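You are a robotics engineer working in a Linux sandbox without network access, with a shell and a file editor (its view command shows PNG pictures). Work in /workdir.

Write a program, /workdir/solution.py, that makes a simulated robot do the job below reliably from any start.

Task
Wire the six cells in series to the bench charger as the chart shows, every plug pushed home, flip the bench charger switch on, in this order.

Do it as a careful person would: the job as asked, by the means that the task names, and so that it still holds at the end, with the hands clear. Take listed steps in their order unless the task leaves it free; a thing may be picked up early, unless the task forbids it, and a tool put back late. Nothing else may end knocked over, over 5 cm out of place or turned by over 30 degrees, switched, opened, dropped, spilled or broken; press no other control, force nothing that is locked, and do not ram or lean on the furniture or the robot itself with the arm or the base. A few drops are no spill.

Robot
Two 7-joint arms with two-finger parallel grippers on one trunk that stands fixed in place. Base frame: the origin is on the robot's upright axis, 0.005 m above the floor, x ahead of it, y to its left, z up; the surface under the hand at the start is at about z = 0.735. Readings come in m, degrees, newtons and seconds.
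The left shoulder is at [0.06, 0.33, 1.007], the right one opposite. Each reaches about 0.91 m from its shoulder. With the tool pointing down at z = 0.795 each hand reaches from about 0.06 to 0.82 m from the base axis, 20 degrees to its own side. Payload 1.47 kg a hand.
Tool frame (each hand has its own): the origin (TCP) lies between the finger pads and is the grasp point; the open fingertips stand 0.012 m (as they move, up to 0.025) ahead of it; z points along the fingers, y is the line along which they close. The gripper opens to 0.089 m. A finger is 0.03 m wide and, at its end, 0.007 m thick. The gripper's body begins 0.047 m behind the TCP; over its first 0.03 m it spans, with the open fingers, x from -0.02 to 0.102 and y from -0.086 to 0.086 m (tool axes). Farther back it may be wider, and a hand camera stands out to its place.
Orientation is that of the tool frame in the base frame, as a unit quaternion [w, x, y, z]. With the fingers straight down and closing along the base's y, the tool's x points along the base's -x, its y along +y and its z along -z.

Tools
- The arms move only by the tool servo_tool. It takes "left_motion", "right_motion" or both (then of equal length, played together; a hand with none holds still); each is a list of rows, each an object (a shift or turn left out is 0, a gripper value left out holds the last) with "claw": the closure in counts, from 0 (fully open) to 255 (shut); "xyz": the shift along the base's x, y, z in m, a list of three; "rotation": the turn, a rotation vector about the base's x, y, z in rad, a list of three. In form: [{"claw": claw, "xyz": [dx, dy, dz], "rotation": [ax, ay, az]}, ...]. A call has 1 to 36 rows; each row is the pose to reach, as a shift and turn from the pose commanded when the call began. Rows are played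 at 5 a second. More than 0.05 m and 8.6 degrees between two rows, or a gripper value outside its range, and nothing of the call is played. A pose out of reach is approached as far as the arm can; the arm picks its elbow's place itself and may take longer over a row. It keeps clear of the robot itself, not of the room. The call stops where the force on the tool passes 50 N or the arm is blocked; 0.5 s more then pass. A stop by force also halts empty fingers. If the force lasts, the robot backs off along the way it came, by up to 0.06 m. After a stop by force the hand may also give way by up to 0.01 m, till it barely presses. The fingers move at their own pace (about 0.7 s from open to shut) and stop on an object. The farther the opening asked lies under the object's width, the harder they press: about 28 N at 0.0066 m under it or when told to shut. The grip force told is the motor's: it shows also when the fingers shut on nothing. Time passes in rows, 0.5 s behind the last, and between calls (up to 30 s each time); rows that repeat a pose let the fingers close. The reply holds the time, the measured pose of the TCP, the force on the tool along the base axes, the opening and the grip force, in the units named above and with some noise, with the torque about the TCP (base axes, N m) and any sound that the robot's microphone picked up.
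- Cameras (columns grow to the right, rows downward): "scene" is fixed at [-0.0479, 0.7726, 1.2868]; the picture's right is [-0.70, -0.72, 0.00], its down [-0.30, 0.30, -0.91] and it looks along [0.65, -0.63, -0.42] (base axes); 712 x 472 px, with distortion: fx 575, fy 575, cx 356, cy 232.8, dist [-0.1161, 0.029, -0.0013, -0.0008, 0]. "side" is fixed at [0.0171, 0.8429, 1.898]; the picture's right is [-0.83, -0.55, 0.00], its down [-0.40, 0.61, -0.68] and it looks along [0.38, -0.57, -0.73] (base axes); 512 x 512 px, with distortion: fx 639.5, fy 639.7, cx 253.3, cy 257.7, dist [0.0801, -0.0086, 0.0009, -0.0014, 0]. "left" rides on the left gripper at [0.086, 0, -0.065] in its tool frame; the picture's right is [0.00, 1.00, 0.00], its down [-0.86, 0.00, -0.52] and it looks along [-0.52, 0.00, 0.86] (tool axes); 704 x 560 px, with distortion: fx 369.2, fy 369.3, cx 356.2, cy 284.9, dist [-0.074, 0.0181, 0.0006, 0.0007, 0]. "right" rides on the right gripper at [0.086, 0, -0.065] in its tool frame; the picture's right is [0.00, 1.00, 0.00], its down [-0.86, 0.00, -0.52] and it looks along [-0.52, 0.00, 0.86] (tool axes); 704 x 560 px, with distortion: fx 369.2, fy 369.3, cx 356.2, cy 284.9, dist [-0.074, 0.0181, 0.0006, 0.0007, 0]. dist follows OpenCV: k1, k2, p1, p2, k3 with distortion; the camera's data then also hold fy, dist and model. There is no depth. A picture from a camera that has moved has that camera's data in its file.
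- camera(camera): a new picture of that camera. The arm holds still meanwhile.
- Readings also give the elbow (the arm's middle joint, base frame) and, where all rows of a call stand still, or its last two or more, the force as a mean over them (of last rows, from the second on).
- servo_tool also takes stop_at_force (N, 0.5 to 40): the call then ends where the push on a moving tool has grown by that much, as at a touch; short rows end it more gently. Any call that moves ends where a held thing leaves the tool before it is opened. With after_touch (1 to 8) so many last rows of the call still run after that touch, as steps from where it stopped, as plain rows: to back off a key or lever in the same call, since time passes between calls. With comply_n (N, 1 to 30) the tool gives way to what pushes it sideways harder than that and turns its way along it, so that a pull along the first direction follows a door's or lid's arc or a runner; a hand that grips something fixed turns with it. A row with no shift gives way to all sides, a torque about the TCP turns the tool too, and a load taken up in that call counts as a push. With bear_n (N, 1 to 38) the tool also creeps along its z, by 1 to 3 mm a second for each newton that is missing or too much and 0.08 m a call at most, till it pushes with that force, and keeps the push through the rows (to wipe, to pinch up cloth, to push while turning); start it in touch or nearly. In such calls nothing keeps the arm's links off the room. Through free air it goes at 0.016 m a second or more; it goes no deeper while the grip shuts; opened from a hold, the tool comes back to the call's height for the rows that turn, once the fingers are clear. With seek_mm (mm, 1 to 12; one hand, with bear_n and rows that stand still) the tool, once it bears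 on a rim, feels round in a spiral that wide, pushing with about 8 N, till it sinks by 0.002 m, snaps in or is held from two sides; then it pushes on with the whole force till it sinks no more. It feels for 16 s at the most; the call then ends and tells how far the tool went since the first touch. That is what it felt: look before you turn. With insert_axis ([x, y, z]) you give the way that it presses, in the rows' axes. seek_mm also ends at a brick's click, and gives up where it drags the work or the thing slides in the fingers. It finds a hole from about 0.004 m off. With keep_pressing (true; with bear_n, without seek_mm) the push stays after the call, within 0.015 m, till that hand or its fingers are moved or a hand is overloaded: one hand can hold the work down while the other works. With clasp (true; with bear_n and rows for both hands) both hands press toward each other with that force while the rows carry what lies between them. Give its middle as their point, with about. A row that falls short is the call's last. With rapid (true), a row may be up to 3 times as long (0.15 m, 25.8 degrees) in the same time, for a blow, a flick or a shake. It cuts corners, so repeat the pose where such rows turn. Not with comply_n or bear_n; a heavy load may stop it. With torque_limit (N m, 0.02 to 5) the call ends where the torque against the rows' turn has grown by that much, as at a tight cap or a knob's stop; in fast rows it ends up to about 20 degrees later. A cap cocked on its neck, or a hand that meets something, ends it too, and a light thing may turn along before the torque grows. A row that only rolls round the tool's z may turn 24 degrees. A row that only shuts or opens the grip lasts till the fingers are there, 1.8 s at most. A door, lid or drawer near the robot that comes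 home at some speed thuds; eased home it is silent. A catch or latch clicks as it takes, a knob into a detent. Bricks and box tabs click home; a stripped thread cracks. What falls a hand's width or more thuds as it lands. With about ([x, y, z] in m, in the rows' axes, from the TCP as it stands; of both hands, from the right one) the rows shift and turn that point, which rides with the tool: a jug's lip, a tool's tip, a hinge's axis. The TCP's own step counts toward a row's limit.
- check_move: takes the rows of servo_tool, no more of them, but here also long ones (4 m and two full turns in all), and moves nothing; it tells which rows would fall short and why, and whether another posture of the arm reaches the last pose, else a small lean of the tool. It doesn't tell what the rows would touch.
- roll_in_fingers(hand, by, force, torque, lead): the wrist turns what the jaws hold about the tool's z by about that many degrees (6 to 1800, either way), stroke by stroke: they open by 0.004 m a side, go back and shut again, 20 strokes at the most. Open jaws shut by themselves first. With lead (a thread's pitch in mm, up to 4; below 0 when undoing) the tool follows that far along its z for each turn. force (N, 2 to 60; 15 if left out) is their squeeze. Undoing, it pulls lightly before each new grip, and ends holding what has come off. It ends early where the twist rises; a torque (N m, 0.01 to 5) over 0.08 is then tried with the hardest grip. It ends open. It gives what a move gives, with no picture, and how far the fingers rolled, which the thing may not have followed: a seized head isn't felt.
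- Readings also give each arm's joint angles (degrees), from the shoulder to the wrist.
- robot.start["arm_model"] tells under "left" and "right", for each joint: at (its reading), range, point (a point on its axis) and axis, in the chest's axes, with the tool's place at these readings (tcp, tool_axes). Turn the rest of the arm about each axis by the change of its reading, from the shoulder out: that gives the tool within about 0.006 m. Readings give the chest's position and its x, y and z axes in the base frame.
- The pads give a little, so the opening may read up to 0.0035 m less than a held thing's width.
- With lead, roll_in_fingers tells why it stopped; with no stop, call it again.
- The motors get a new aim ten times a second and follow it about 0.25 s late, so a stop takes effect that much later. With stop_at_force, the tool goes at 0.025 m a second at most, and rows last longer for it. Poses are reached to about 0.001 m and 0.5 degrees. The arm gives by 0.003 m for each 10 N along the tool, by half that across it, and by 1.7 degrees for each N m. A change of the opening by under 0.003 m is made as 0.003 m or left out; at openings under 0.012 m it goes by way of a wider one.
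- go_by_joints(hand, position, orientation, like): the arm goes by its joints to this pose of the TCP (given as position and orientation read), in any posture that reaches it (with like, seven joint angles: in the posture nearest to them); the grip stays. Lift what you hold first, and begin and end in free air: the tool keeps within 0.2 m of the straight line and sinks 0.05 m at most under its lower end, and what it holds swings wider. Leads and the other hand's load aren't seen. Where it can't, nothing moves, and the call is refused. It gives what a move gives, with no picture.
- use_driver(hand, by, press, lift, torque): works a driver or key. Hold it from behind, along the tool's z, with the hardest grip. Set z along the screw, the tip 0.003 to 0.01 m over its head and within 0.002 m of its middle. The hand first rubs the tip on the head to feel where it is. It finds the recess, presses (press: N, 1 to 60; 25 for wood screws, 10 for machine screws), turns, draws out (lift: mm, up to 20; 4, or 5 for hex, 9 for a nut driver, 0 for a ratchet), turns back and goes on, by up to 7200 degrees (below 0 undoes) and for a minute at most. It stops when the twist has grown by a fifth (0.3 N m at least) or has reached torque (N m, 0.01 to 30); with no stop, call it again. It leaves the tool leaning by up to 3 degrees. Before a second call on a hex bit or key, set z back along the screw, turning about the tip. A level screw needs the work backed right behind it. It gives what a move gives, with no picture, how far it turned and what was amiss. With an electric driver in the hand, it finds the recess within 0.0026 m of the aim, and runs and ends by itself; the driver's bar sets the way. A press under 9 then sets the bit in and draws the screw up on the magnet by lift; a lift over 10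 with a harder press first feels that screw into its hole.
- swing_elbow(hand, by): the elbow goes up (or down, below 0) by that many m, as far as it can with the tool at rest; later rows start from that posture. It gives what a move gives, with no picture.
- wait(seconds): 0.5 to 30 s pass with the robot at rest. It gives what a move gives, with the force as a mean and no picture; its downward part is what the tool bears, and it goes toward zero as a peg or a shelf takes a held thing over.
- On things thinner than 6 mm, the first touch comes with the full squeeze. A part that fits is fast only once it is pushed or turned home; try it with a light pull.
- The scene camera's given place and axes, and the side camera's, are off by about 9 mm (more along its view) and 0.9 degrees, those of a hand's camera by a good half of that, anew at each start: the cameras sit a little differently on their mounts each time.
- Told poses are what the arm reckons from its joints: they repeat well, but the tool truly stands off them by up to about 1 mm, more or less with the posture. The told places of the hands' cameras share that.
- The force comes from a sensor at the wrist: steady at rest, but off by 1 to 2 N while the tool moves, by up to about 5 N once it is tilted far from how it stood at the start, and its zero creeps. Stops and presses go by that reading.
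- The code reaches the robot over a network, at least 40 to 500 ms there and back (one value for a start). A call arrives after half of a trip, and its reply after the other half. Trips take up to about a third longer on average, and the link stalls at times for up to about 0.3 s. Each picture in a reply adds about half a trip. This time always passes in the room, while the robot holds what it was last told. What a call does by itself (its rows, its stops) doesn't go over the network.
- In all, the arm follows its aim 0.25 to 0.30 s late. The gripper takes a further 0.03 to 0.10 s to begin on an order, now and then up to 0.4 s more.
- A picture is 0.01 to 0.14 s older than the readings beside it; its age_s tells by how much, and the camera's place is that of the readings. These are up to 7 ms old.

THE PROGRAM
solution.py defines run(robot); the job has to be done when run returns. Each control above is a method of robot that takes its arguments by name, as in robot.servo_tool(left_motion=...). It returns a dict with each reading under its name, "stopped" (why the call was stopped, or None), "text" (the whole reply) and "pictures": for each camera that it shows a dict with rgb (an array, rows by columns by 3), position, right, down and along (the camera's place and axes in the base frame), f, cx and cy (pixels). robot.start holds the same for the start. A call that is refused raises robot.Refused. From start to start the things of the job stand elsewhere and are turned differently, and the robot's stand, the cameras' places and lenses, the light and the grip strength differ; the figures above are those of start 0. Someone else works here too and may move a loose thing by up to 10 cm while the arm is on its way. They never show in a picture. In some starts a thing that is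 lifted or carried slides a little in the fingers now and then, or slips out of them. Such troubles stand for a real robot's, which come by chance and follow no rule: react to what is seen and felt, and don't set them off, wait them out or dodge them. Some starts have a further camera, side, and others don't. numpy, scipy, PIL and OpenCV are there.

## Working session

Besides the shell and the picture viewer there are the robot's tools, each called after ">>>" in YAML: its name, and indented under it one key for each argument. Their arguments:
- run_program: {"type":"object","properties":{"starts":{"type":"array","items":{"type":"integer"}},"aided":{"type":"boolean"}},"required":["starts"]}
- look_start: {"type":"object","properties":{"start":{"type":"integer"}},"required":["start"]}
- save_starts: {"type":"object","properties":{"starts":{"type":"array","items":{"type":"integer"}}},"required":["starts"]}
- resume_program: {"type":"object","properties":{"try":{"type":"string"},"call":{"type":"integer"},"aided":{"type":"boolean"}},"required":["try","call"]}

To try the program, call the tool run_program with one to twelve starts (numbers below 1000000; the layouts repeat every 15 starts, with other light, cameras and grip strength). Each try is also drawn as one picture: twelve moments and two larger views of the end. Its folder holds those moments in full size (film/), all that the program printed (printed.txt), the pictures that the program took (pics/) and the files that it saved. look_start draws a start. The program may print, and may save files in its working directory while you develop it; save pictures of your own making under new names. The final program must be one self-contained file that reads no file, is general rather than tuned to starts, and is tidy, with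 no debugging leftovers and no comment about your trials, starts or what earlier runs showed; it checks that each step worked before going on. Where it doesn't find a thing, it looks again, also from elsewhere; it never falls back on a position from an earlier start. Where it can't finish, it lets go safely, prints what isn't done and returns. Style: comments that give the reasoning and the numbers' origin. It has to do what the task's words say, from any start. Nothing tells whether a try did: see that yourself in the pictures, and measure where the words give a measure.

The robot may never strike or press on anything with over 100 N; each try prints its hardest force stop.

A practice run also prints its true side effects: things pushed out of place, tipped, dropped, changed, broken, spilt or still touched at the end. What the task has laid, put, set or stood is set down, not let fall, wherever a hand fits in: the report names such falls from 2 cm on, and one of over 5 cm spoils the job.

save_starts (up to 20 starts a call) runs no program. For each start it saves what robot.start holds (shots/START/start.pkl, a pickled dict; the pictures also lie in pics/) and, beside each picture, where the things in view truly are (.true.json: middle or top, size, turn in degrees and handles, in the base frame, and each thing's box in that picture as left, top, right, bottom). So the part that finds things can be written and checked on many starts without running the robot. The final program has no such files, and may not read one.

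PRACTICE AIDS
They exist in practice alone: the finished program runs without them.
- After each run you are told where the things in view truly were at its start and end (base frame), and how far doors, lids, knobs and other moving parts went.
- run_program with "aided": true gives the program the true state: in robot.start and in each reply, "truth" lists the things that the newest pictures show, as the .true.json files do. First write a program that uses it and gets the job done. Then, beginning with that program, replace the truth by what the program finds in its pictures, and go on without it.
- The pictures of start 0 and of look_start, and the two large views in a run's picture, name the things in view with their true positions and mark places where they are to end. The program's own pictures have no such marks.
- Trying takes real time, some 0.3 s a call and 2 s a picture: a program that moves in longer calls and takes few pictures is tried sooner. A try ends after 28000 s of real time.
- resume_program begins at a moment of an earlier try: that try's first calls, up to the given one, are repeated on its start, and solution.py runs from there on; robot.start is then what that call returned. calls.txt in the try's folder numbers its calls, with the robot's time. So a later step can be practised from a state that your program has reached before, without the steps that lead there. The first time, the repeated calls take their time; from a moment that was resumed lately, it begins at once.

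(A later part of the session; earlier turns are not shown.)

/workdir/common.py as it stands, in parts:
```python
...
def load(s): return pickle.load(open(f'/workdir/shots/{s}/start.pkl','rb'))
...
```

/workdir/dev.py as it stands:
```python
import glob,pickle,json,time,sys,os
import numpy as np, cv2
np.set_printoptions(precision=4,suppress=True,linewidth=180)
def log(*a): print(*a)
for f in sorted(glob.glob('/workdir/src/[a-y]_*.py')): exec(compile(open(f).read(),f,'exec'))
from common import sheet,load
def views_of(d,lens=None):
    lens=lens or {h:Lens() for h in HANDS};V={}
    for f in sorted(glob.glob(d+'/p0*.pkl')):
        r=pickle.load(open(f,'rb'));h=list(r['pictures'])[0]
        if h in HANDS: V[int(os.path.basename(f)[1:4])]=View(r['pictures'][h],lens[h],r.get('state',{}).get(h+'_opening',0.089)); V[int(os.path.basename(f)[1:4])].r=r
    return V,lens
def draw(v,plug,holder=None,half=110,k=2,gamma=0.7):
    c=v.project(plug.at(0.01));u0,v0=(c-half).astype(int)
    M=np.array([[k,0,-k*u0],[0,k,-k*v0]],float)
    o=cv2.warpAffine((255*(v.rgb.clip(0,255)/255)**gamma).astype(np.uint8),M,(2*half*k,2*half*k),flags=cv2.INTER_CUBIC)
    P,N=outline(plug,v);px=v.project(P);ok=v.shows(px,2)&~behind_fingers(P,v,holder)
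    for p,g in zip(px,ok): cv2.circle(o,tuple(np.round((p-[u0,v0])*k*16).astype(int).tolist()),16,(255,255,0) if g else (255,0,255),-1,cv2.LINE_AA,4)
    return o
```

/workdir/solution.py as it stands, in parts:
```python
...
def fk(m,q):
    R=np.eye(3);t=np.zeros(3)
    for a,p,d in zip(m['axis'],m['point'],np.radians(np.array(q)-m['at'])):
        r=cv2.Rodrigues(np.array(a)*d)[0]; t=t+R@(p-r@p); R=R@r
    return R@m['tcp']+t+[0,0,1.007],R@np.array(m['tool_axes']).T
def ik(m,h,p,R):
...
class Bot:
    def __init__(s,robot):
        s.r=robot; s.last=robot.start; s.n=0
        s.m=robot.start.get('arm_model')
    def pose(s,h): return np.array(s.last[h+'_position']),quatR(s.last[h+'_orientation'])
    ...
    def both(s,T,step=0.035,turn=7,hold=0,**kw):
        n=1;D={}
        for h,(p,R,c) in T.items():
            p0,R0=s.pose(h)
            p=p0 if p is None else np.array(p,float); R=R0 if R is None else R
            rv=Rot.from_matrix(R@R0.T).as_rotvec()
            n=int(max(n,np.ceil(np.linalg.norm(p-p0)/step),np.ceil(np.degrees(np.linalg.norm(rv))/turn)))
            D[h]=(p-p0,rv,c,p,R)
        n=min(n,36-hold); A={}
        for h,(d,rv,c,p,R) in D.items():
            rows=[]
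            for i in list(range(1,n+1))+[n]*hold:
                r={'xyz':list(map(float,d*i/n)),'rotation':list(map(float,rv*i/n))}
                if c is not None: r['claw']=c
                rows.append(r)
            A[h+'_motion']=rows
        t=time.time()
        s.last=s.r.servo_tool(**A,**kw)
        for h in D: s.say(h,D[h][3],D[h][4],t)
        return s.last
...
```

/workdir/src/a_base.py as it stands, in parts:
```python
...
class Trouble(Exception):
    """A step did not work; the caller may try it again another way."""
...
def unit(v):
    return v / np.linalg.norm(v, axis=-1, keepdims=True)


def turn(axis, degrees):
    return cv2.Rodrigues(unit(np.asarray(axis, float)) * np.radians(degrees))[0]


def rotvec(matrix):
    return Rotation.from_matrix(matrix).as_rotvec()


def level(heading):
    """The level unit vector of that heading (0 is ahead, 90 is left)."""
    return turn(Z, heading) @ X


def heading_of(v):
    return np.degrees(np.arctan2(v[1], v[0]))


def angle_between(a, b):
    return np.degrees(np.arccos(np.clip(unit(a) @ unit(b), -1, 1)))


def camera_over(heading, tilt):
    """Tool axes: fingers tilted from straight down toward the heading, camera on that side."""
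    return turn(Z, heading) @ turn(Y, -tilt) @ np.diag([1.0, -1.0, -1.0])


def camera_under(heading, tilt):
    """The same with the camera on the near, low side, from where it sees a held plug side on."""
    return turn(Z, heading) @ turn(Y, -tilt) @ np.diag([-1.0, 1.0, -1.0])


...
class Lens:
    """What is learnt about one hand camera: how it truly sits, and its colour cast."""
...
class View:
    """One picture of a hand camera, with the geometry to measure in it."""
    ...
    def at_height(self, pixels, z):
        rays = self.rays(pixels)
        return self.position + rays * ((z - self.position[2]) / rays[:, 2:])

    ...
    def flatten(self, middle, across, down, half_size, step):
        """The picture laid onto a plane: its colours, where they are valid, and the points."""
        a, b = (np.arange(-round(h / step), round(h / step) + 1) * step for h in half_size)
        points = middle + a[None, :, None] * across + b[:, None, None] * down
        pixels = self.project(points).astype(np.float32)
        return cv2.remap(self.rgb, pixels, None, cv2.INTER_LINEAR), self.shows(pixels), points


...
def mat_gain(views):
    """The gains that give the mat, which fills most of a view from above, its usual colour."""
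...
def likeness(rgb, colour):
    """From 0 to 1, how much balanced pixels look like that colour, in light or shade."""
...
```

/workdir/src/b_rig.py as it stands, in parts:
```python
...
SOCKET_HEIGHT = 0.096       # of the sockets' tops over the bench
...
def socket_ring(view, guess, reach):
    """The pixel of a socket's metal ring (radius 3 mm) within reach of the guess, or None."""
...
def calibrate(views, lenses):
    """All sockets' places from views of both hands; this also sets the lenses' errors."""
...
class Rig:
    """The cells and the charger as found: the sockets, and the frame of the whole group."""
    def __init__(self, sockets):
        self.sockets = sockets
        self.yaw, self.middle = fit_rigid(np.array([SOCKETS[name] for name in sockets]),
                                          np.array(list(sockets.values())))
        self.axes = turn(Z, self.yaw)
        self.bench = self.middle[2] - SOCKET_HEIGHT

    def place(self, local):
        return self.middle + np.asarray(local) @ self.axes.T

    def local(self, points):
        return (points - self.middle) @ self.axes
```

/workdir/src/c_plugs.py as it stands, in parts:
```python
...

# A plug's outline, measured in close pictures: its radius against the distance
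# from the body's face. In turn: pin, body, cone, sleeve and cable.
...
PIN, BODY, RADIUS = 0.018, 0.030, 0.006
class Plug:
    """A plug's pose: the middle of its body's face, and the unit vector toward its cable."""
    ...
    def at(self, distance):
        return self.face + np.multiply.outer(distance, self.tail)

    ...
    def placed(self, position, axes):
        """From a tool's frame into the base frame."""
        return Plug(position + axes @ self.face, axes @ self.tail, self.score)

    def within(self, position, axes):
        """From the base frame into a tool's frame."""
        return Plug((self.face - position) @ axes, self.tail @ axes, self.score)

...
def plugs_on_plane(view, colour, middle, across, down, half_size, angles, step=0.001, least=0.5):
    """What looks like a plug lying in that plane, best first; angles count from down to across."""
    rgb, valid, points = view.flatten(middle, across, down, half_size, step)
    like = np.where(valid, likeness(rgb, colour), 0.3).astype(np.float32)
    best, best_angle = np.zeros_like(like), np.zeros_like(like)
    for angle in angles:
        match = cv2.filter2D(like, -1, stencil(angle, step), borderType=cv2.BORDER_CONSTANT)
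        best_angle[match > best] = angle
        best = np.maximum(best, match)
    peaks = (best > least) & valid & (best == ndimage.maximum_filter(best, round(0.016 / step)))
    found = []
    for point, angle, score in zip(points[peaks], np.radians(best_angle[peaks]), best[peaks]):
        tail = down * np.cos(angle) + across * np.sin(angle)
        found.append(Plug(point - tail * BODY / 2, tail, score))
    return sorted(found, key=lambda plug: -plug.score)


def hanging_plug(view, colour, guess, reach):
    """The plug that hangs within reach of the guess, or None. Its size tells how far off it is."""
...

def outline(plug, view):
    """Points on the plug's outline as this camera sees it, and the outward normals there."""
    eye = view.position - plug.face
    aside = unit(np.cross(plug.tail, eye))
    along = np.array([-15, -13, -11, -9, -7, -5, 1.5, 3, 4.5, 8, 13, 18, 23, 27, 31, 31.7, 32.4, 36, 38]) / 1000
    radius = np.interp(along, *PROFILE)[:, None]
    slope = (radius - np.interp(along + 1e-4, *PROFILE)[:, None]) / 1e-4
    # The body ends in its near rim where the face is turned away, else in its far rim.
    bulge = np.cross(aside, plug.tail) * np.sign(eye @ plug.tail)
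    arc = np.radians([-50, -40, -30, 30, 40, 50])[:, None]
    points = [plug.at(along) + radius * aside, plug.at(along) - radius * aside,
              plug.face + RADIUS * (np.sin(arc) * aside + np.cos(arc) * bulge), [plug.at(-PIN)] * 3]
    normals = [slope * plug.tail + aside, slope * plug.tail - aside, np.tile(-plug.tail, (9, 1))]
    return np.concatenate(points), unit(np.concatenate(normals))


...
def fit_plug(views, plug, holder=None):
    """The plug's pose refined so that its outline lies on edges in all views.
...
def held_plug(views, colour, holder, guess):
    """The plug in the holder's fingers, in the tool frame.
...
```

View /workdir/v/a.png

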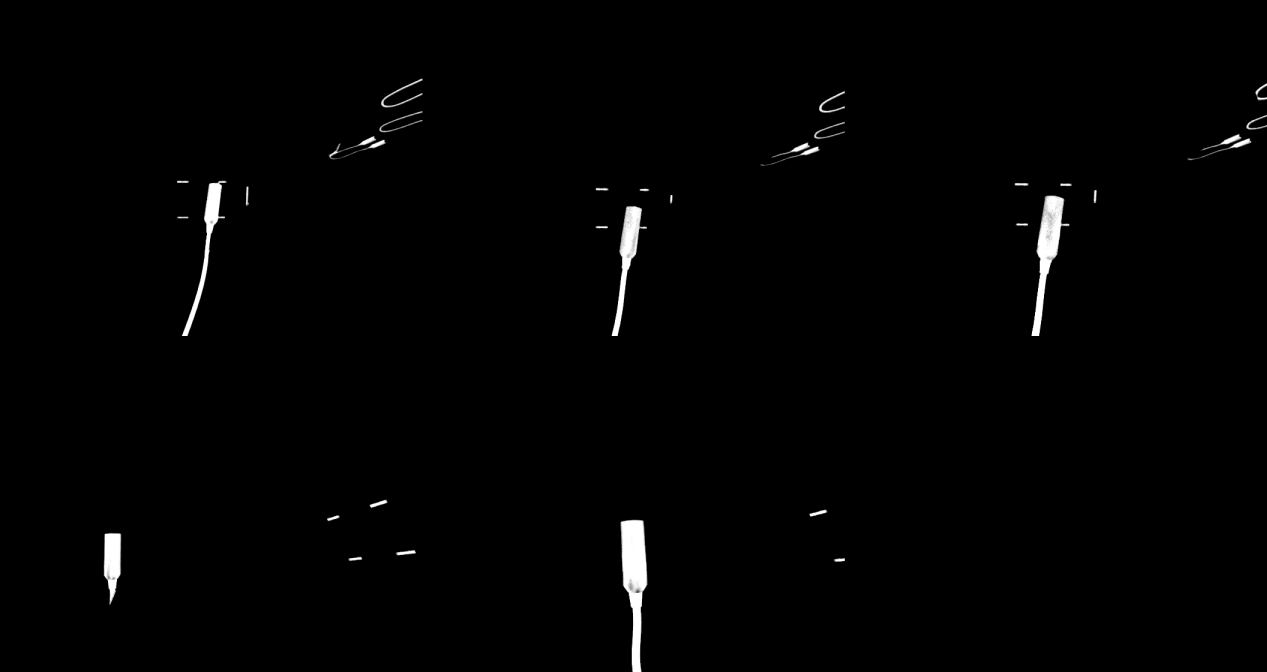

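```bash
cd /workdir && python - <<'E'
s=open('src/c_plugs.py').read()
s=s.replace('''    like = np.where(valid, likeness(rgb, colour), 0.3).astype(np.float32)
''','''    like = likeness(rgb, colour).astype(np.float32)
    if colour == "black":
        like[~valid] = 0.3      # the fingers are black too, so they speak neither for nor against
''')
s=s.replace('''def outline(plug, view):''','''def triangulate(views, plugs):
    """The plug that agrees with what each view found, whose depths are only rough."""
    rays = [unit(plug.middle - view.position) for view, plug in zip(views, plugs)]
    squares = [np.eye(3) - np.outer(ray, ray) for ray in rays]
    middle = np.linalg.solve(sum(squares), sum(s @ view.position for s, view in zip(squares, views)))
    tail = np.linalg.svd([np.cross(ray, plug.tail) for ray, plug in zip(rays, plugs)])[2][2]
    tail = tail * np.sign(tail @ plugs[0].tail)
    return Plug(middle - tail * BODY / 2, tail)


def outline(plug, view):''')
open('src/c_plugs.py','w').write(s)
s=open('src/b_rig.py').read()
s=s.replace("-0.190","-0.191")
s=s.replace('''        self.bench = self.middle[2] - SOCKET_HEIGHT
''','''        self.bench = self.middle[2] - SOCKET_HEIGHT
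        # What the hands keep off, as lowest and highest corners in this frame: the cells,
        # their wooden corner blocks, the charger, and the room that the chart may take up.
        self.boxes = [((-0.084, -0.135, -0.1), (0.084, 0.135, 0)), ((-0.1, -0.15, -0.1), (0.1, 0.15, -0.075)),
                      ((-0.068, -0.284, -0.1), (0.083, -0.163, 0.003)), ((0.11, -0.4, -0.1), (0.35, 0.07, 0)),
                      ((0.15, -0.4, 0), (0.35, 0.07, 0.17))]
''')
s=s.replace('''        return (points - self.middle) @ self.axes
''','''        return (points - self.middle) @ self.axes

    def clearance(self, points):
        """How far points are from the nearest box; below 0 inside one."""
        low, high = np.array(self.boxes).transpose(1, 0, 2)
        local = self.local(points)[..., None, :]
        return np.maximum(low - local, local - high).max(-1).min(-1)

    def hides(self, point, view):
        return self.clearance(np.linspace(point, view.position, 60)).min() < 0
''')
open('src/b_rig.py','w').write(s)
E
cat > src/d_arms.py <<'E'
# -------------------------------------------------------------------- arms

FULL_OPENING = 0.089


class Arms:
    """Moves both arms to poses, each a pair of TCP and tool axes, and takes their pictures."""

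    def __init__(self, robot):
        self.robot, self.reading = robot, robot.start
        self.model = robot.start["arm_model"]
        self.chest = np.array(robot.start["chest position"])
        self.lenses = {hand: Lens() for hand in HANDS}
        for hand, lens in self.lenses.items():
            view = View(robot.start["pictures"][hand], lens, self.opening(hand))
            lens.told_place = (view.told_position - self.position(hand)) @ view.tool_axes

    def position(self, hand):
        return np.array(self.reading[f"{hand}_position"])

    def axes(self, hand):
        return Rotation.from_quat(np.roll(self.reading[f"{hand}_orientation"], -1)).as_matrix()

    def pose(self, hand):
        return self.position(hand), self.axes(hand)

    def force(self, hand):
        return np.array(self.reading[f"{hand}_force"])

    def opening(self, hand):
        return self.reading[f"{hand}_opening"]

    def holds_plug(self, hand):
        """A plug is 0.012 thick, and the opening may read up to 0.0035 less."""
        return 0.0085 < self.opening(hand) < 0.0135 and self.reading[f"{hand}_finger_force"] > 8

    def shoulder(self, hand):
        return self.chest + self.model[hand]["point"][0]

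    def look(self, hand):
        return View(self.robot.camera(camera=hand)["pictures"][hand], self.lenses[hand], self.opening(hand))

    def wait(self, seconds):
        self.reading = self.robot.wait(seconds=seconds)

    def play(self, rows, **options):
        self.reading = self.robot.servo_tool(**{f"{hand}_motion": rows[hand] for hand in rows}, **options)

    def grip(self, hand, opening):
        self.play({hand: [{"claw": claw(opening)}] * 2})

    def nudge(self, hand, shift, count, **options):
        """A shift of the commanded pose, in so many rows; for moves in touch with something."""
        self.play({hand: [{"xyz": (shift * k / count).tolist()} for k in range(1, count + 1)]}, **options)

    def move(self, hand, position, axes=None, opening=None, pace=0.035):
        pose = (position, self.axes(hand) if axes is None else axes)
        self.follow({hand: [pose]}, {hand: opening}, pace)

    def place(self, hand, position, axes=None):
        """A slow, exact move: what the first one leaves over is made good."""
        for _ in range(3):
            self.move(hand, position, axes, pace=0.02)
            if np.linalg.norm(self.position(hand) - position) < 0.0006:
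                break

    def follow(self, paths, openings=None, pace=0.035):
        """Hands go through their lists of poses together, at pace m a row at most.

        The speed eases in and out, so that leads swing little and the arms
        are at rest when the call returns.
        """
        paths = {hand: [self.pose(hand), *path] for hand, path in paths.items()}
        legs = np.max([[max(np.linalg.norm(np.subtract(b[0], a[0])) / pace,
                            np.degrees(np.linalg.norm(rotvec(b[1] @ a[1].T))) / 7.5, 0.01)
                        for a, b in itertools.pairwise(path)] for path in paths.values()], axis=0)
        marks = np.r_[0, np.cumsum(legs)]
        speeds = np.convolve(np.ones(int(np.ceil(marks[-1]))), [0.35, 0.35, 0.22, 0.08, 0])
        stages = np.interp(np.cumsum(speeds) / speeds.sum() * marks[-1], marks, range(len(marks)))
        poses = {hand: [path[0]] + [between(path, stage) for stage in stages] for hand, path in paths.items()}
        for first in range(0, len(stages), 36):
            rows = {}
            for hand in paths:
                origin, *coming = poses[hand][first:first + 37]
                rows[hand] = [{"xyz": (position - origin[0]).tolist(), "rotation": rotvec(axes @ origin[1].T).tolist()}
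                              for position, axes in coming]
                if openings and openings.get(hand) is not None:
                    rows[hand][0]["claw"] = claw(openings[hand])
            self.play(rows)
            if self.reading["stopped"]:
                raise Trouble(f"a move was stopped: {self.reading['stopped']}")
        for hand, path in paths.items():
            if not self.is_at(hand, *path[-1]):
                raise Trouble(f"the {hand} hand fell short of its aim")

    def is_at(self, hand, position, axes):
        return (np.linalg.norm(self.position(hand) - position) < 0.008
                and np.linalg.norm(rotvec(axes @ self.axes(hand).T)) < np.radians(5))

    def swing(self, hand, position, axes):
        """By the joints into the posture with the elbow up, which keeps it off the wall and the other arm."""
        try:
            self.reading = self.robot.go_by_joints(
                hand=hand, position=[float(c) for c in position], like=self.posture(hand, position, axes).tolist(),
                orientation=np.roll(Rotation.from_matrix(axes).as_quat(), 1).tolist())
        except self.robot.Refused as refusal:
            raise Trouble(f"the {hand} arm could not swing: {refusal}") from refusal
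        if self.reading["stopped"] or not self.is_at(hand, position, axes):
            raise Trouble(f"the {hand} arm did not finish its swing")

    def posture(self, hand, position, axes):
        """Joint angles for a pose, with the upper arm and the forearm rolled as little as may be."""
        model = self.model[hand]

        def misfit(angles):
            turned, shifted = np.eye(3), self.chest
            for axis, point, change in zip(model["axis"], model["point"], angles - model["at"]):
                step = turn(axis, change)
                turned, shifted = turned @ step, shifted + turned @ (point - step @ point)
            return np.r_[(turned @ model["tcp"] + shifted - position) * 1000,
                         rotvec(turned @ np.transpose(model["tool_axes"]) @ axes.T) * 300,
                         angles[2] * 0.03, angles[4] * 0.01]

        low, high = np.transpose(model["range"])
        bearing = heading_of(position - 0.2 * axes[:, 2] - self.shoulder(hand)) * model["axis"][0][2]
        bend = max(60 - 1.3 * angle_between(axes[:, 2], -Z), 10)
        tries = [least_squares(misfit, [bearing, 10, 0, 110, 0, bend, roll], bounds=(low + 3, high - 3), max_nfev=60)
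                 for roll in (0, -120, 120)]
        return min(tries, key=lambda solution: solution.cost).x

    def stretch(self, hand, position, axes):
        """How far the wrist is from the shoulder; 0.64 is a straight arm.

        The wrist stands 0.247 behind the TCP and 0.076 off the tool's axis (arm model).
        """
        reach = position - 0.247 * axes[:, 2] - self.shoulder(hand)
        along = reach @ axes[:, 2]
        return np.hypot(along, np.linalg.norm(reach - along * axes[:, 2]) - 0.076)


def claw(opening):
    return int(round(255 * (1 - opening / FULL_OPENING)))


def between(path, stage):
    """The pose at a fractional index of a list of poses."""
    k = min(int(stage), len(path) - 2)
    (a, a_axes), (b, b_axes), part = path[k], path[k + 1], stage - k
    return a + part * np.subtract(b, a), cv2.Rodrigues(part * rotvec(b_axes @ a_axes.T))[0] @ a_axes


E
cat > src/e_job.py <<'E'
# --------------------------------------------------------------------- job

# The chart's leads, each with the sockets for the right and the left hand. A plugging
# hand's camera skims the sockets in front of it and to its left, so those come later.
LEADS = [("red", "charger+", "1+"), ("blue", "1-", "2+"), ("blue", "2-", "3+"),
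         ("black", "charger-", "6-"), ("blue", "6+", "5-"), ("blue", "5+", "4-"), ("blue", "4+", "3-")]
CABLE = {"blue": 0.21, "red": 0.33, "black": 0.33}      # lengths, measured in the pictures
SIDE = {"right": -1, "left": 1}

# The grip for plugging in, in the tool frame. The fingers slant 39 degrees to the plug: under
# 33 the gripper's back would push the cable, over 45 the camera would sit on the sockets.
SLANT = 39
PLUGGING_GRIP = Plug([0.013, 0, 0.033], turn(Y, SLANT) @ -Z)

# The gripper's outermost points in the tool frame, at the opening for picking: fingers,
# knuckles, body, camera, the box on its back, and the wrist.
PICK_OPENING = 0.026
GRIPPER = np.array([(x, side * y, z) for side in (1, -1) for xs, y, zs in [
    ((-15, 15), 21, (24, 12)), ((-15, 15), 28, (0, -20)), ((-18, 18), 42, (-35,)),
    ((-20, 20), 66, (-45, -65)), ((-40, 40), 56, (-70, -100, -140)), ((70, 106), 24, (-48, -80)),
    ((-63,), 25, (-85, -120)), ((-45, 45), 45, (-180, -230))] for x in xs for z in zs]) / 1000


class Job:
    def __init__(self, robot):
        self.arms = Arms(robot)
        self.rig = None
        self.grips = {}         # by hand: the plug that it holds, in the tool frame
        self.plugged = set()    # the sockets whose plugs have snapped home
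        self.switched = False

    # ----------------------------------------------------------- looking round

    def facing(self, hand, position):
        """A heading for a hand with its camera under it.

        The hands come from different sides, so that both fit over neighbouring sockets.
        Within 30 degrees of the line from the shoulder the wrist would be straight and lock.
        """
        bearing = heading_of(position - self.arms.shoulder(hand))
        return min(bearing - 30, {"right": 10, "left": -60}[hand])

    def park(self, hand):
        self.arms.swing(hand, [0.38, SIDE[hand] * 0.34, 1.1], camera_over(0, 20))

    def find_rig(self):
        """Both cameras look at the sockets from several sides, in both ways that they are used."""
        arms, views = self.arms, []
        rounds = {
            "right": [((0.50, -0.10, 1.06), camera_over(15, 25)), ((0.55, -0.06, 0.99), camera_over(30, 31)),
                      ((0.50, -0.08, 1.00), camera_under(0, 5)), ((0.52, 0.06, 1.00), camera_under(5, 37)),
                      ((0.58, -0.06, 0.96), camera_under(0, 37))],
            "left": [((0.52, 0.18, 1.06), camera_over(-15, 25)), ((0.55, 0.08, 0.99), camera_over(-30, 31)),
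                     ((0.55, 0.16, 1.00), camera_under(-60, 5)), ((0.52, 0.10, 1.00), camera_under(-60, 37)),
                     ((0.60, 0.18, 0.96), camera_under(-60, 37))]}
        for hand in ("left", "right"):
            self.park(OTHER[hand])
            own = []
            for position, axes in rounds[hand]:
                arms.swing(hand, position, axes)
                arms.wait(0.5)
                own.append(arms.look(hand))
            arms.lenses[hand].gain = mat_gain(own[:3])
            views += own
        keep("calib", views)  #dev
        self.rig = Rig(calibrate(views, list(arms.lenses.values())))
        log("rig", self.rig.middle, self.rig.yaw, self.rig.bench, [(l.error, l.gain) for l in arms.lenses.values()])  #dev

    # ------------------------------------------------------- off the bench

    def plugs_on_bench(self, view, colour, middle, reach, angles=range(0, 360, 8), step=0.001):
        middle = np.array([middle[0], middle[1], self.rig.bench + RADIUS])
        found = plugs_on_plane(view, colour, middle, Y, X, (reach, reach), angles, step, least=0.58)
        return [plug for plug in found if not self.rig.hides(plug.middle, view)]

    def plan_pick(self, hand, plug, view):
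        """The cost and the pose of the best grip on a lying plug; the pose is None if there is none."""
        across = np.cross(Z, plug.tail)
        rgb, valid, _ = view.flatten(plug.middle, across, plug.tail, (0.022, 0.017), 0.001)
        beside = np.abs(np.arange(-22, 23)) > 8
        # Anything but bare mat where the fingers come down would be pinched or pressed.
        litter = ((likeness(cv2.blur(rgb, (3, 3)), "mat") < 0.3) & valid)[:, beside].mean()
        best = (np.inf, None)
        for flip, tilt, lean in itertools.product((0, 180), (0, 15, 30), (0, -8, 8)):
            heading = heading_of(turn(Z, flip) @ plug.tail)
            axes = turn(plug.tail, lean) @ camera_over(heading, tilt)
            # The fingertips' lowest edge comes beside the plug's middle, 1 mm over the bench.
            position = plug.middle - axes @ [-0.0003 * tilt, 0, 0.02]
            lowest = (position + GRIPPER @ axes.T)[:, 2].min()
            position = position + turn(plug.tail, lean) @ Z * (self.rig.bench + 0.001 - lowest)
            clear = min(self.rig.clearance(position + GRIPPER @ axes.T - back * axes[:, 2]).min() for back in (0, 0.06))
            twist = abs(heading - heading_of(position - self.arms.shoulder(hand)))
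            if clear > 0.004 and twist < 125 and self.arms.stretch(hand, position - 0.07 * axes[:, 2], axes) < 0.615:
                cost = (20 * litter + 150 * max(0.02 - clear, 0) + tilt / 60 + abs(lean) / 10 + flip / 90
                        + 3 * (1 - plug.score))
                best = min(best, (cost, (position, axes)), key=lambda plan: plan[0])
        return best

    def search_bench(self, colour):
        """The hand, a plug of that colour and the pose to grip it in; the hands look until one is found."""
        spots = [("left", 0.45, 0.22), ("left", 0.62, 0.34), ("right", 0.55, -0.3), ("right", 0.42, -0.15),
                 ("left", 0.45, 0.5), ("right", 0.66, -0.36)]
        # The blue leads are laid out on the left, the charger's on the right.
        spots.sort(key=lambda spot: (spot[0] == "left") != (colour == "blue"))
        for hand, x, y in spots:
            y += self.rig.middle[1] - 0.04
            if self.arms.position(OTHER[hand])[1] * SIDE[hand] > -0.15:
                self.park(OTHER[hand])
            self.arms.swing(hand, [x, y, 1.05], camera_over(0, 28))
            self.arms.grip(hand, FULL_OPENING)
            view = self.arms.look(hand)
            keep("bench", (view, colour, self.rig))  #dev
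            plans = [(*self.plan_pick(hand, plug, view), plug) for plug in self.plugs_on_bench(view, colour, (x + 0.04, y), 0.3)]
            log("plans", [(round(float(c), 2), p) for c, _, p in plans])  #dev
            # Near leads go first, so that far ones are not dragged across them.
            plans = sorted((plan for plan in plans if plan[1]), key=lambda plan: plan[0] + 4 * plan[2].face[0])
            if plans:
                return hand, plans[0][2], plans[0][1]
        raise Trouble(f"no {colour} lead was found within reach")

    def pick(self, colour):
        """One hand lifts a lead by a plug until it hangs free in front of the cells."""
        arms = self.arms
        hand, plug, (position, axes) = self.search_bench(colour)
        near = position - 0.065 * axes[:, 2]
        high = np.array([min(near[0], 0.62), near[1], self.rig.bench + 0.22])
        arms.follow({hand: [(high, axes), (near, axes)]}, {hand: PICK_OPENING})
        try:
            view = arms.look(hand)
            keep("close", (view, colour, self.rig, plug))  #dev
            found = self.plugs_on_bench(view, colour, plug.middle, 0.05, heading_of(plug.tail) + np.arange(-14, 15, 2))
            found = [close for close in found if np.linalg.norm(close.middle - plug.middle) < 0.015]
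            log("close", found)  #dev
            pose = self.plan_pick(hand, found[0], view)[1] if found else None
            if pose is None:
                raise Trouble(f"the {colour} plug is no longer where it was seen")
            position, axes = pose
            arms.place(hand, position + 0.007 * Z, axes)
            # The fingertips feel for the bench, then clear it by what they advance in shutting.
            arms.nudge(hand, -0.013 * Z, 7, stop_at_force=4)
            log("touch", arms.position(hand) - position)  #dev
            arms.nudge(hand, 0.0022 * Z, 1)
            arms.grip(hand, 0)
            if not arms.holds_plug(hand):
                arms.grip(hand, PICK_OPENING)
                raise Trouble(f"the fingers missed the {colour} plug")
        except Trouble:
            arms.follow({hand: [(near, axes), (high, axes)]})
            raise
        self.grips[hand] = found[0].within(*arms.pose(hand))
        top = self.rig.bench + CABLE[colour] + 0.09
        arms.follow({hand: [(near + 0.02 * Z, axes), (np.array([min(near[0], 0.52), near[1], top]), axes),
                            (np.array([0.40, near[1], top + 0.04]), axes)]}, pace=0.028)

    # ---------------------------------------------------------- in the air

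    def station(self, taker, colour):
        """Where a plug is to hang for the taker: before the cells, with the bare wall behind it.

        The left hand takes long leads lower, since the right must hold them a lead's length higher.
        """
        if taker == "right":
            return np.array([0.45, self.rig.middle[1] + 0.07, self.rig.bench + 0.21])
        return np.array([0.45, 0.08, self.rig.bench + (0.19 if colour == "blue" else 0.13)])

    def taking_pose(self, hand, plug, back=0.0, aside=0.0):
        """The pose that has the plug in the plugging grip, drawn back level and turned about it."""
        heading = self.facing(hand, plug.face) + aside
        lean = np.degrees(np.arctan2(plug.tail @ level(heading), plug.tail[2]))
        axes = camera_under(heading, SLANT - lean)
        return plug.at(0.02) - axes @ PLUGGING_GRIP.at(0.02) - back * level(heading), axes

    def offer(self, holder, colour):
        """The holder lets the lead's free plug hang at the other hand's station; returns that place."""
        arms, grip, taker = self.arms, self.grips[holder], OTHER[holder]
        station = self.station(taker, colour)
        # How far the stiff cable reaches out, and how much less than its length it hangs down,
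        # were measured for a cable that leaves the hand level and one that leaves it upward.
        if arms.axes(holder)[:, 0] @ level(self.facing(holder, station)) < -0.5 and grip.tail[2] < -0.4:
            axes = camera_under(self.facing(holder, station), -8)
            out, down = 0.09, CABLE[colour] - 0.04
        else:
            tilt = np.degrees(np.arctan2(grip.tail[2], abs(grip.tail[0]))) * np.sign(grip.tail[0])
            axes = camera_over(-SIDE[holder] * 70, np.clip(tilt, 0, 30))
            out, down = 0.07, CABLE[colour] + 0.005
        position = station - out * unit(axes @ grip.tail * [1, 1, 0]) + down * Z - axes @ grip.middle
        arms.move(holder, position, axes, pace=0.03)
        arms.swing(taker, *self.taking_pose(taker, Plug(station, Z), back=0.1, aside=-12))
        arms.grip(taker, FULL_OPENING)
        return station

    def sight_hanging(self, hand, colour, guess, reach):
        view = self.arms.look(hand)
        keep("hang", (view, colour, guess, reach))  #dev
        plug = hanging_plug(view, colour, guess, reach)
        log("hanging", plug, "guess", guess)  #dev
        if plug is None:
            raise Trouble(f"the hanging {colour} plug was not seen")
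        return view, plug

    def take(self, hand, colour, guess):
        """The hand takes the plug that hangs near the guess, in the plugging grip."""
        arms = self.arms
        _, plug = self.sight_hanging(hand, colour, guess, 0.09)
        for _ in range(3):
            views, plugs = [], []
            # Two views 28 degrees apart tell its distance and its lean toward the hand.
            for aside in (-28, 0):
                upright = Plug(plug.middle - Z * BODY / 2, Z)
                arms.move(hand, *self.taking_pose(hand, upright, back=0.045, aside=aside), opening=0.06)
                view, plug = self.sight_hanging(hand, colour, plug.middle, 0.04)
                views.append(view)
                plugs.append(plug)
            plug = fit_plug(views, triangulate(views, plugs))
            keep("fit", (views, plugs, plug))  #dev
            log("fit", plug, "from", triangulate(views, plugs))  #dev
            if plug.score > 0.7:
                break
        else:
            raise Trouble(f"the hanging {colour} plug could not be measured")
        arms.move(hand, *self.taking_pose(hand, plug, back=0.035), opening=0.04)
        arms.place(hand, *self.taking_pose(hand, plug))
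        arms.grip(hand, 0)
        if not arms.holds_plug(hand):
            arms.grip(hand, 0.04)
            arms.move(hand, *self.taking_pose(hand, plug, back=0.1))
            raise Trouble(f"the fingers missed the hanging {colour} plug")
        self.grips[hand] = PLUGGING_GRIP

    def hand_over(self, hand, colour):
        """The hand lets go of its plug, which is then left hanging from the other hand."""
        arms, other = self.arms, OTHER[hand]
        # High enough that the plug does not reach the bench, and level with the other hand
        # so that it only swings a little; fingers down, so that it cannot catch on the gripper.
        height = max(arms.position(other)[2], self.rig.bench + CABLE[colour] + 0.04)
        keeper = np.array([0.42, arms.position(other)[1], height])
        beside = keeper + {"left": [0.07, 0.15, 0], "right": [0.02, -0.19, -0.03]}[hand]
        axes = camera_over(-SIDE[hand] * 70, 0)
        halfway = (arms.position(hand) + beside) / 2 + SIDE[hand] * 0.025 * Y
        arms.follow({hand: [(halfway, axes), (beside, axes)],
                     other: [((arms.position(other) + keeper) / 2, arms.axes(other)), (keeper, arms.axes(other))]}, pace=0.028)
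        if not arms.holds_plug(other):
            raise Trouble(f"the {colour} plug slipped out of the {other} hand")
        arms.grip(hand, 0.05)
        del self.grips[hand]
        arms.move(hand, beside + [-0.04, SIDE[hand] * 0.13, 0.06], camera_over(-SIDE[hand] * 40, 0))

    def measure_grips(self, colour):
        """Each camera sees its own plug from the front and the other hand's from the side."""
        arms = self.arms
        right = np.array([0.42, self.rig.middle[1] - 0.02, self.rig.bench + 0.22])
        places = {"right": right, "left": right + [0.07, 0.10, 0]}
        arms.follow({hand: [(place, camera_under(self.facing(hand, place), SLANT))] for hand, place in places.items()})
        views = {hand: arms.look(hand) for hand in HANDS}
        keep("held", (views, colour, dict(self.grips)))  #dev
        for hand in self.grips:
            holder = (views[hand].tcp, views[hand].tool_axes)
            self.grips[hand] = held_plug(list(views.values()), colour, holder, self.grips[hand])
            log("held", hand, self.grips[hand], "slant %.1f" % angle_between(self.grips[hand].tail, -Z), "centre", self.grips[hand].placed(*holder).at(0.011))  #dev

    # ------------------------------------------------------------ plugging in

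    def plugging_pose(self, hand, name, height):
        """The pose that has the held plug upright, its pin's tip so high over the socket."""
        grip, socket = self.grips[hand], self.rig.sockets[name]
        heading = self.facing(hand, socket)
        if name == "3-":
            heading = self.rig.yaw - 80      # from the side, as the plug in 4+ stands in front of it
        axes = camera_under(heading, min(angle_between(grip.tail, -Z), 44))
        return socket + height * Z - axes @ grip.at(-PIN), axes

    def carry_over(self, sockets):
        """Both hands bring the lead in from the front, where no leads stand yet."""
        position, axes = self.plugging_pose("right", sockets["right"], 0.03)
        left = position + self.rig.axes @ [0.015, 0.13, 0.02]
        left_axes = camera_under(self.facing("left", left), SLANT)
        before = self.rig.axes @ [-0.15 - self.rig.local(position)[0], 0, 0.02]
        self.arms.follow({"right": [(position + before, axes), (position, axes)],
                          "left": [(left + before, left_axes), (left, left_axes)]})

    def plug_in(self, hand, name):
        """The hand pushes its plug into the socket until it snaps, lets go and backs off."""
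        arms = self.arms
        if not arms.is_at(hand, *self.plugging_pose(hand, name, 0.03)):
            arms.move(hand, *self.plugging_pose(hand, name, 0.03))
        # The cells stand loose, so the socket is looked at anew.
        view = arms.look(hand)
        keep("socket", (view, name, self.rig.sockets[name], self.grips[hand]))  #dev
        ring = socket_ring(view, self.rig.sockets[name], 0.008)
        if ring is not None:
            log("socket moved", view.at_height(ring, self.rig.sockets[name][2])[0] - self.rig.sockets[name])  #dev
            self.rig.sockets[name] = view.at_height(ring, self.rig.sockets[name][2])[0]
        rim = self.plugging_pose(hand, name, 0)[0]
        arms.place(hand, *self.plugging_pose(hand, name, 0.003))
        arms.nudge(hand, -0.011 * Z, 6, stop_at_force=4)
        log("entered", rim - arms.position(hand))  #dev
        arms.play({hand: [{"xyz": [0, 0, 0]}] * 2}, bear_n=37, seek_mm=4, insert_axis=[0, 0, -1])
        log("pushed", rim - arms.position(hand))  #dev
        if "snap" not in arms.reading["text"]:
            raise Trouble(f"the plug did not snap into {name}")
        self.plugged.add(name)
        arms.wait(0.5)  #dev
        arms.grip(hand, 0.021)
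        del self.grips[hand]
        position, axes = arms.pose(hand)
        clear = position - 0.045 * axes[:, 2]
        away = clear - 0.09 * unit(axes[:, 2] * [1, 1, 0]) + [0, SIDE[hand] * 0.02, 0.04]
        arms.follow({hand: [(clear, axes), (away, axes)]})
        keep("after", arms.look(hand))  #dev

    def connect(self, colour, sockets):
        self.pick(colour)
        first = next(iter(self.grips))
        checkpoint(self)  #dev
        self.take(OTHER[first], colour, self.offer(first, colour))
        self.hand_over(first, colour)
        checkpoint(self)  #dev
        self.take(first, colour, self.offer(OTHER[first], colour))
        self.measure_grips(colour)
        checkpoint(self)  #dev
        self.carry_over(sockets)
        self.plug_in("right", sockets["right"])
        self.arms.move("right", [0.42, -0.22, 1.02], camera_under(-15, 25))
        checkpoint(self)  #dev
        self.plug_in("left", sockets["left"])
        self.arms.move("left", [0.45, max(self.arms.position("left")[1] + 0.05, 0.2), 1.03], camera_under(-60, 25))


def run(robot):
    job = Job(robot)
    job.find_rig()
    for colour, right, left in LEADS[:2]:
        checkpoint(job)  #dev
        job.connect(colour, {"right": right, "left": left})
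E
cat > src/z_dev.py <<'E'


# ===== practice only =====
import pickle as _pk, time as _time, traceback as _tb, base64 as _b64, copy as _copy
np.set_printoptions(precision=4, suppress=True, linewidth=250, legacy="1.25")
_S = {"n": 0, "t": 0.0, "k": 0, "t0": _time.time()}
def log(*a):
    with open("log.txt", "a") as f: print("[%d %.0f]" % (_S["n"], _S["t"]), *a, file=f)
class _P(_pk.Pickler):
    def persistent_id(self, o):
        if isinstance(o, type) and o.__name__ in ("View", "Lens", "Plug", "Rig"): return ("class", o.__name__)
        if isinstance(o, np.ndarray) and o.dtype == np.uint8 and o.ndim == 3: return ("png", cv2.imencode(".png", o)[1].tobytes())
class _U(_pk.Unpickler):
    def persistent_load(self, p):
        return globals()[p[1]] if p[0] == "class" else cv2.imdecode(np.frombuffer(p[1], np.uint8), 1)
def keep(tag, obj):
    with open("k%04d_%s.pk" % (_S["n"], tag), "wb") as f: _P(f).dump(obj)
def checkpoint(job):
    keep("state", ({k: v for k, v in vars(job).items() if k != "arms"}, {k: v for k, v in vars(job.arms).items() if k not in ("robot", "reading")}))
    log("CHECKPOINT")
class _Robot:
    def __init__(s, r): s.r = r; s.start = r.start; s.Refused = r.Refused
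    def __getattr__(s, name):
        def call(**kw):
            t = _time.time()
            try: r = getattr(s.r, name)(**kw)
            except s.r.Refused as e:
                log("REFUSED", name, e); raise
            _S["n"] += 1; _S["t"] = r.get("t", _S["t"])
            hs = [h for h in HANDS if h + "_motion" in kw or kw.get("hand") == h or name == "wait"]
            opts = {k: v for k, v in kw.items() if not k.endswith("_motion") and k not in ("hand", "position", "orientation", "like")}
            o = "  . %s %s %.0fs" % (name[:5], opts or "", _time.time() - t)
            for h in hs:
                o += " | %s %s F%s op %.4f/%.0f J%s e%s" % (h[0].upper(), r[h + "_position"], r[h + "_force"], r[h + "_opening"], r[h + "_finger_force"], np.round(r[h + "_joint angles"]).astype(int).tolist(), np.round(r[h + "_elbow"], 2).tolist())
            if r.get("stopped"): o += " STOPPED " + str(r["stopped"])
            if name == "camera": o += str([(t["centre"]) for t in r.get("truth", []) if t["centre"][2] > 0.77 and "plug" in t["name"]])
            else: o += "".join(" >> " + x[:400] for x in r["text"].split("\n") if x and not x.startswith(("left_", "right_", "chest", "t:", "stopped", "truth", "left joints", "right joints")))
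            log(o.replace(", ", ","))
            return r
        return call
_run = run
def run(robot):
    try:
        if RESUME:
            import io
            _S["n"] = RESUME[0]
            def init(self, robot):
                j, a = _U(io.BytesIO(_b64.b64decode(RESUME[1]))).load()
                self.arms = Arms.__new__(Arms); vars(self.arms).update(a); vars(self).update(j)
                self.arms.robot = robot; self.arms.wait(0.5)
            Job.__init__ = init
        (globals().get("trial") or _run)(_Robot(robot))
    except Exception:
        log(_tb.format_exc()); print(_tb.format_exc()[-300:])
    print("calls", _S["n"], "sim", _S["t"], "real", round(_time.time() - _S["t0"]))
E
cat > build.py <<'E'
"""build.py [final] [resume=runs/..../k0012_state.pk] [trial=file.py]"""
import sys,glob,base64,os,re
a=dict((x.split('=')+[1])[:2] for x in sys.argv[1:])
s=''.join(open(f).read() for f in sorted(glob.glob('/workdir/src/[a-y]_*.py')))
if 'final' in a:
    s=''.join(l for l in s.splitlines(True) if not l.rstrip().endswith('#dev'))
else:
    s+=open('/workdir/src/z_dev.py').read()
    r=a.get('resume')
    s+='RESUME = %r\n'%((int(os.path.basename(r)[1:5]),base64.b64encode(open(r,'rb').read()).decode()) if r else None,)
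    if 'trial' in a: s+=open(a['trial']).read()
compile(s,'solution.py','exec')
open('/workdir/solution.py','w').write(s);print(len(s.splitlines()),'lines')
E
cat >> dev.py <<'E'
def keep(*a): pass
class _U(pickle.Unpickler):
    def persistent_load(self,p): return globals()[p[1]] if p[0]=='class' else cv2.imdecode(np.frombuffer(p[1],np.uint8),1)
def kept(f): return _U(open(f,'rb')).load()
def u8(a,g=1): return (255*(np.clip(a,0,255)/255)**g).astype(np.uint8)
E
python build.py && python - <<'E'
from dev import *
class R: start=load(0)
a=Arms(R)
for h,p,ax in [('left',[0.78,0.3,0.83],camera_over(0,0)),('left',[0.74,0.3,0.83],camera_over(0,0)),('left',[0.76,0.3,0.83],camera_over(0,15)),('left',[0.62,0.45,0.96],camera_over(0,0)),('right',[0.52,-0.3,1.16],camera_over(0,0)),('right',[0.43,0.01,1.23],camera_over(70,0)),('left',[0.42,0.2,1.25],camera_under(-60,-8)),('right',[0.36,0.06,1.11],camera_under(10,-8)),('right',[0.33,0.11,0.98],camera_under(-2,39)),('left',[0.42,0.2,0.9],camera_under(-75,39))]:
    t=time.time();print(h,p,a.stretch(h,np.array(p),ax).round(3),a.posture(h,np.array(p),ax).round(),round(time.time()-t,2))
E
```

```text
1122 lines
left [0.78, 0.3, 0.83] 0.649 [ 2. 72. -0. 26. -0. 82.  2.] 0.08
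left [0.74, 0.3, 0.83] 0.609 [ 3. 51. -0. 63. -0. 65.  3.] 0.09
left [0.76, 0.3, 0.83] 0.565 [ 3. 43. -0. 82. -1. 40.  3.] 0.11
left [0.62, 0.45, 0.96] 0.536 [-12.  20.  -0.  92.  -0.  68. -12.] 0.14
right [0.52, -0.3, 1.16] 0.555 [ 4. -0.  0. 85. -0. 95.  4.] 0.05
right [0.43, 0.01, 1.23] 0.635 [ 43.  19.  -0.  47.  -0. 114. -27.] 0.06
left [0.42, 0.2, 1.25] 0.598 [ 23.  -1.   0.  69.  -5. 119. 141.] 0.11
right [0.36, 0.06, 1.11] 0.568 [  50.    9.    0.   81.    5.   96. -140.] 0.09
right [0.33, 0.11, 0.98] 0.414 [ 72.   1.  -0. 121. -47.  56. -79.] 0.08
left [0.42, 0.2, 0.9] 0.256 [  6. -17.  -2. 153.  56.  45.  68.] 0.06
```

```bash
cd /workdir && python - <<'E'
s=open('src/e_job.py').read()
a=s.index("        # How far the stiff cable reaches out");b=s.index("        arms.move(holder, position, axes, pace=0.03)")
s=s[:a]+'''        if holder in self.ready:
            axes = camera_under(self.facing(holder, station), -8)
        else:
            axes = camera_over(-SIDE[holder] * 70, 20)
        # The stiff cable arches out and so hangs down by less than its length, the more
        # the steeper it leaves the hand (measured at 0 and 50 degrees).
        tail = axes @ grip.tail
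        out, down = 0.07 + 0.03 * tail[2], CABLE[colour] + 0.005 - 0.065 * tail[2]
        position = station - out * unit(tail * [1, 1, 0]) + down * Z - axes @ grip.middle
'''+s[b:]
s=s.replace('''        self.plugged = set() ''','''        self.ready = set()      # the hands whose grip is one for plugging in
        self.plugged = set() ''')
s=s.replace('''        self.grips[hand] = PLUGGING_GRIP
''','''        self.grips[hand] = PLUGGING_GRIP
        self.ready.add(hand)
''')
s=s.replace('''        arms.grip(hand, 0.05)
        del self.grips[hand]
''','''        self.let_go(hand, 0.05)
''').replace('''        arms.grip(hand, 0.021)
        del self.grips[hand]
''','''        self.let_go(hand, 0.021)
''').replace('''    def park(self, hand):''','''    def let_go(self, hand, opening):
        self.arms.grip(hand, opening)
        self.grips.pop(hand, None)
        self.ready.discard(hand)

    def park(self, hand):''')
open('src/e_job.py','w').write(s)
E
python build.py
```

```text
1126 lines
```

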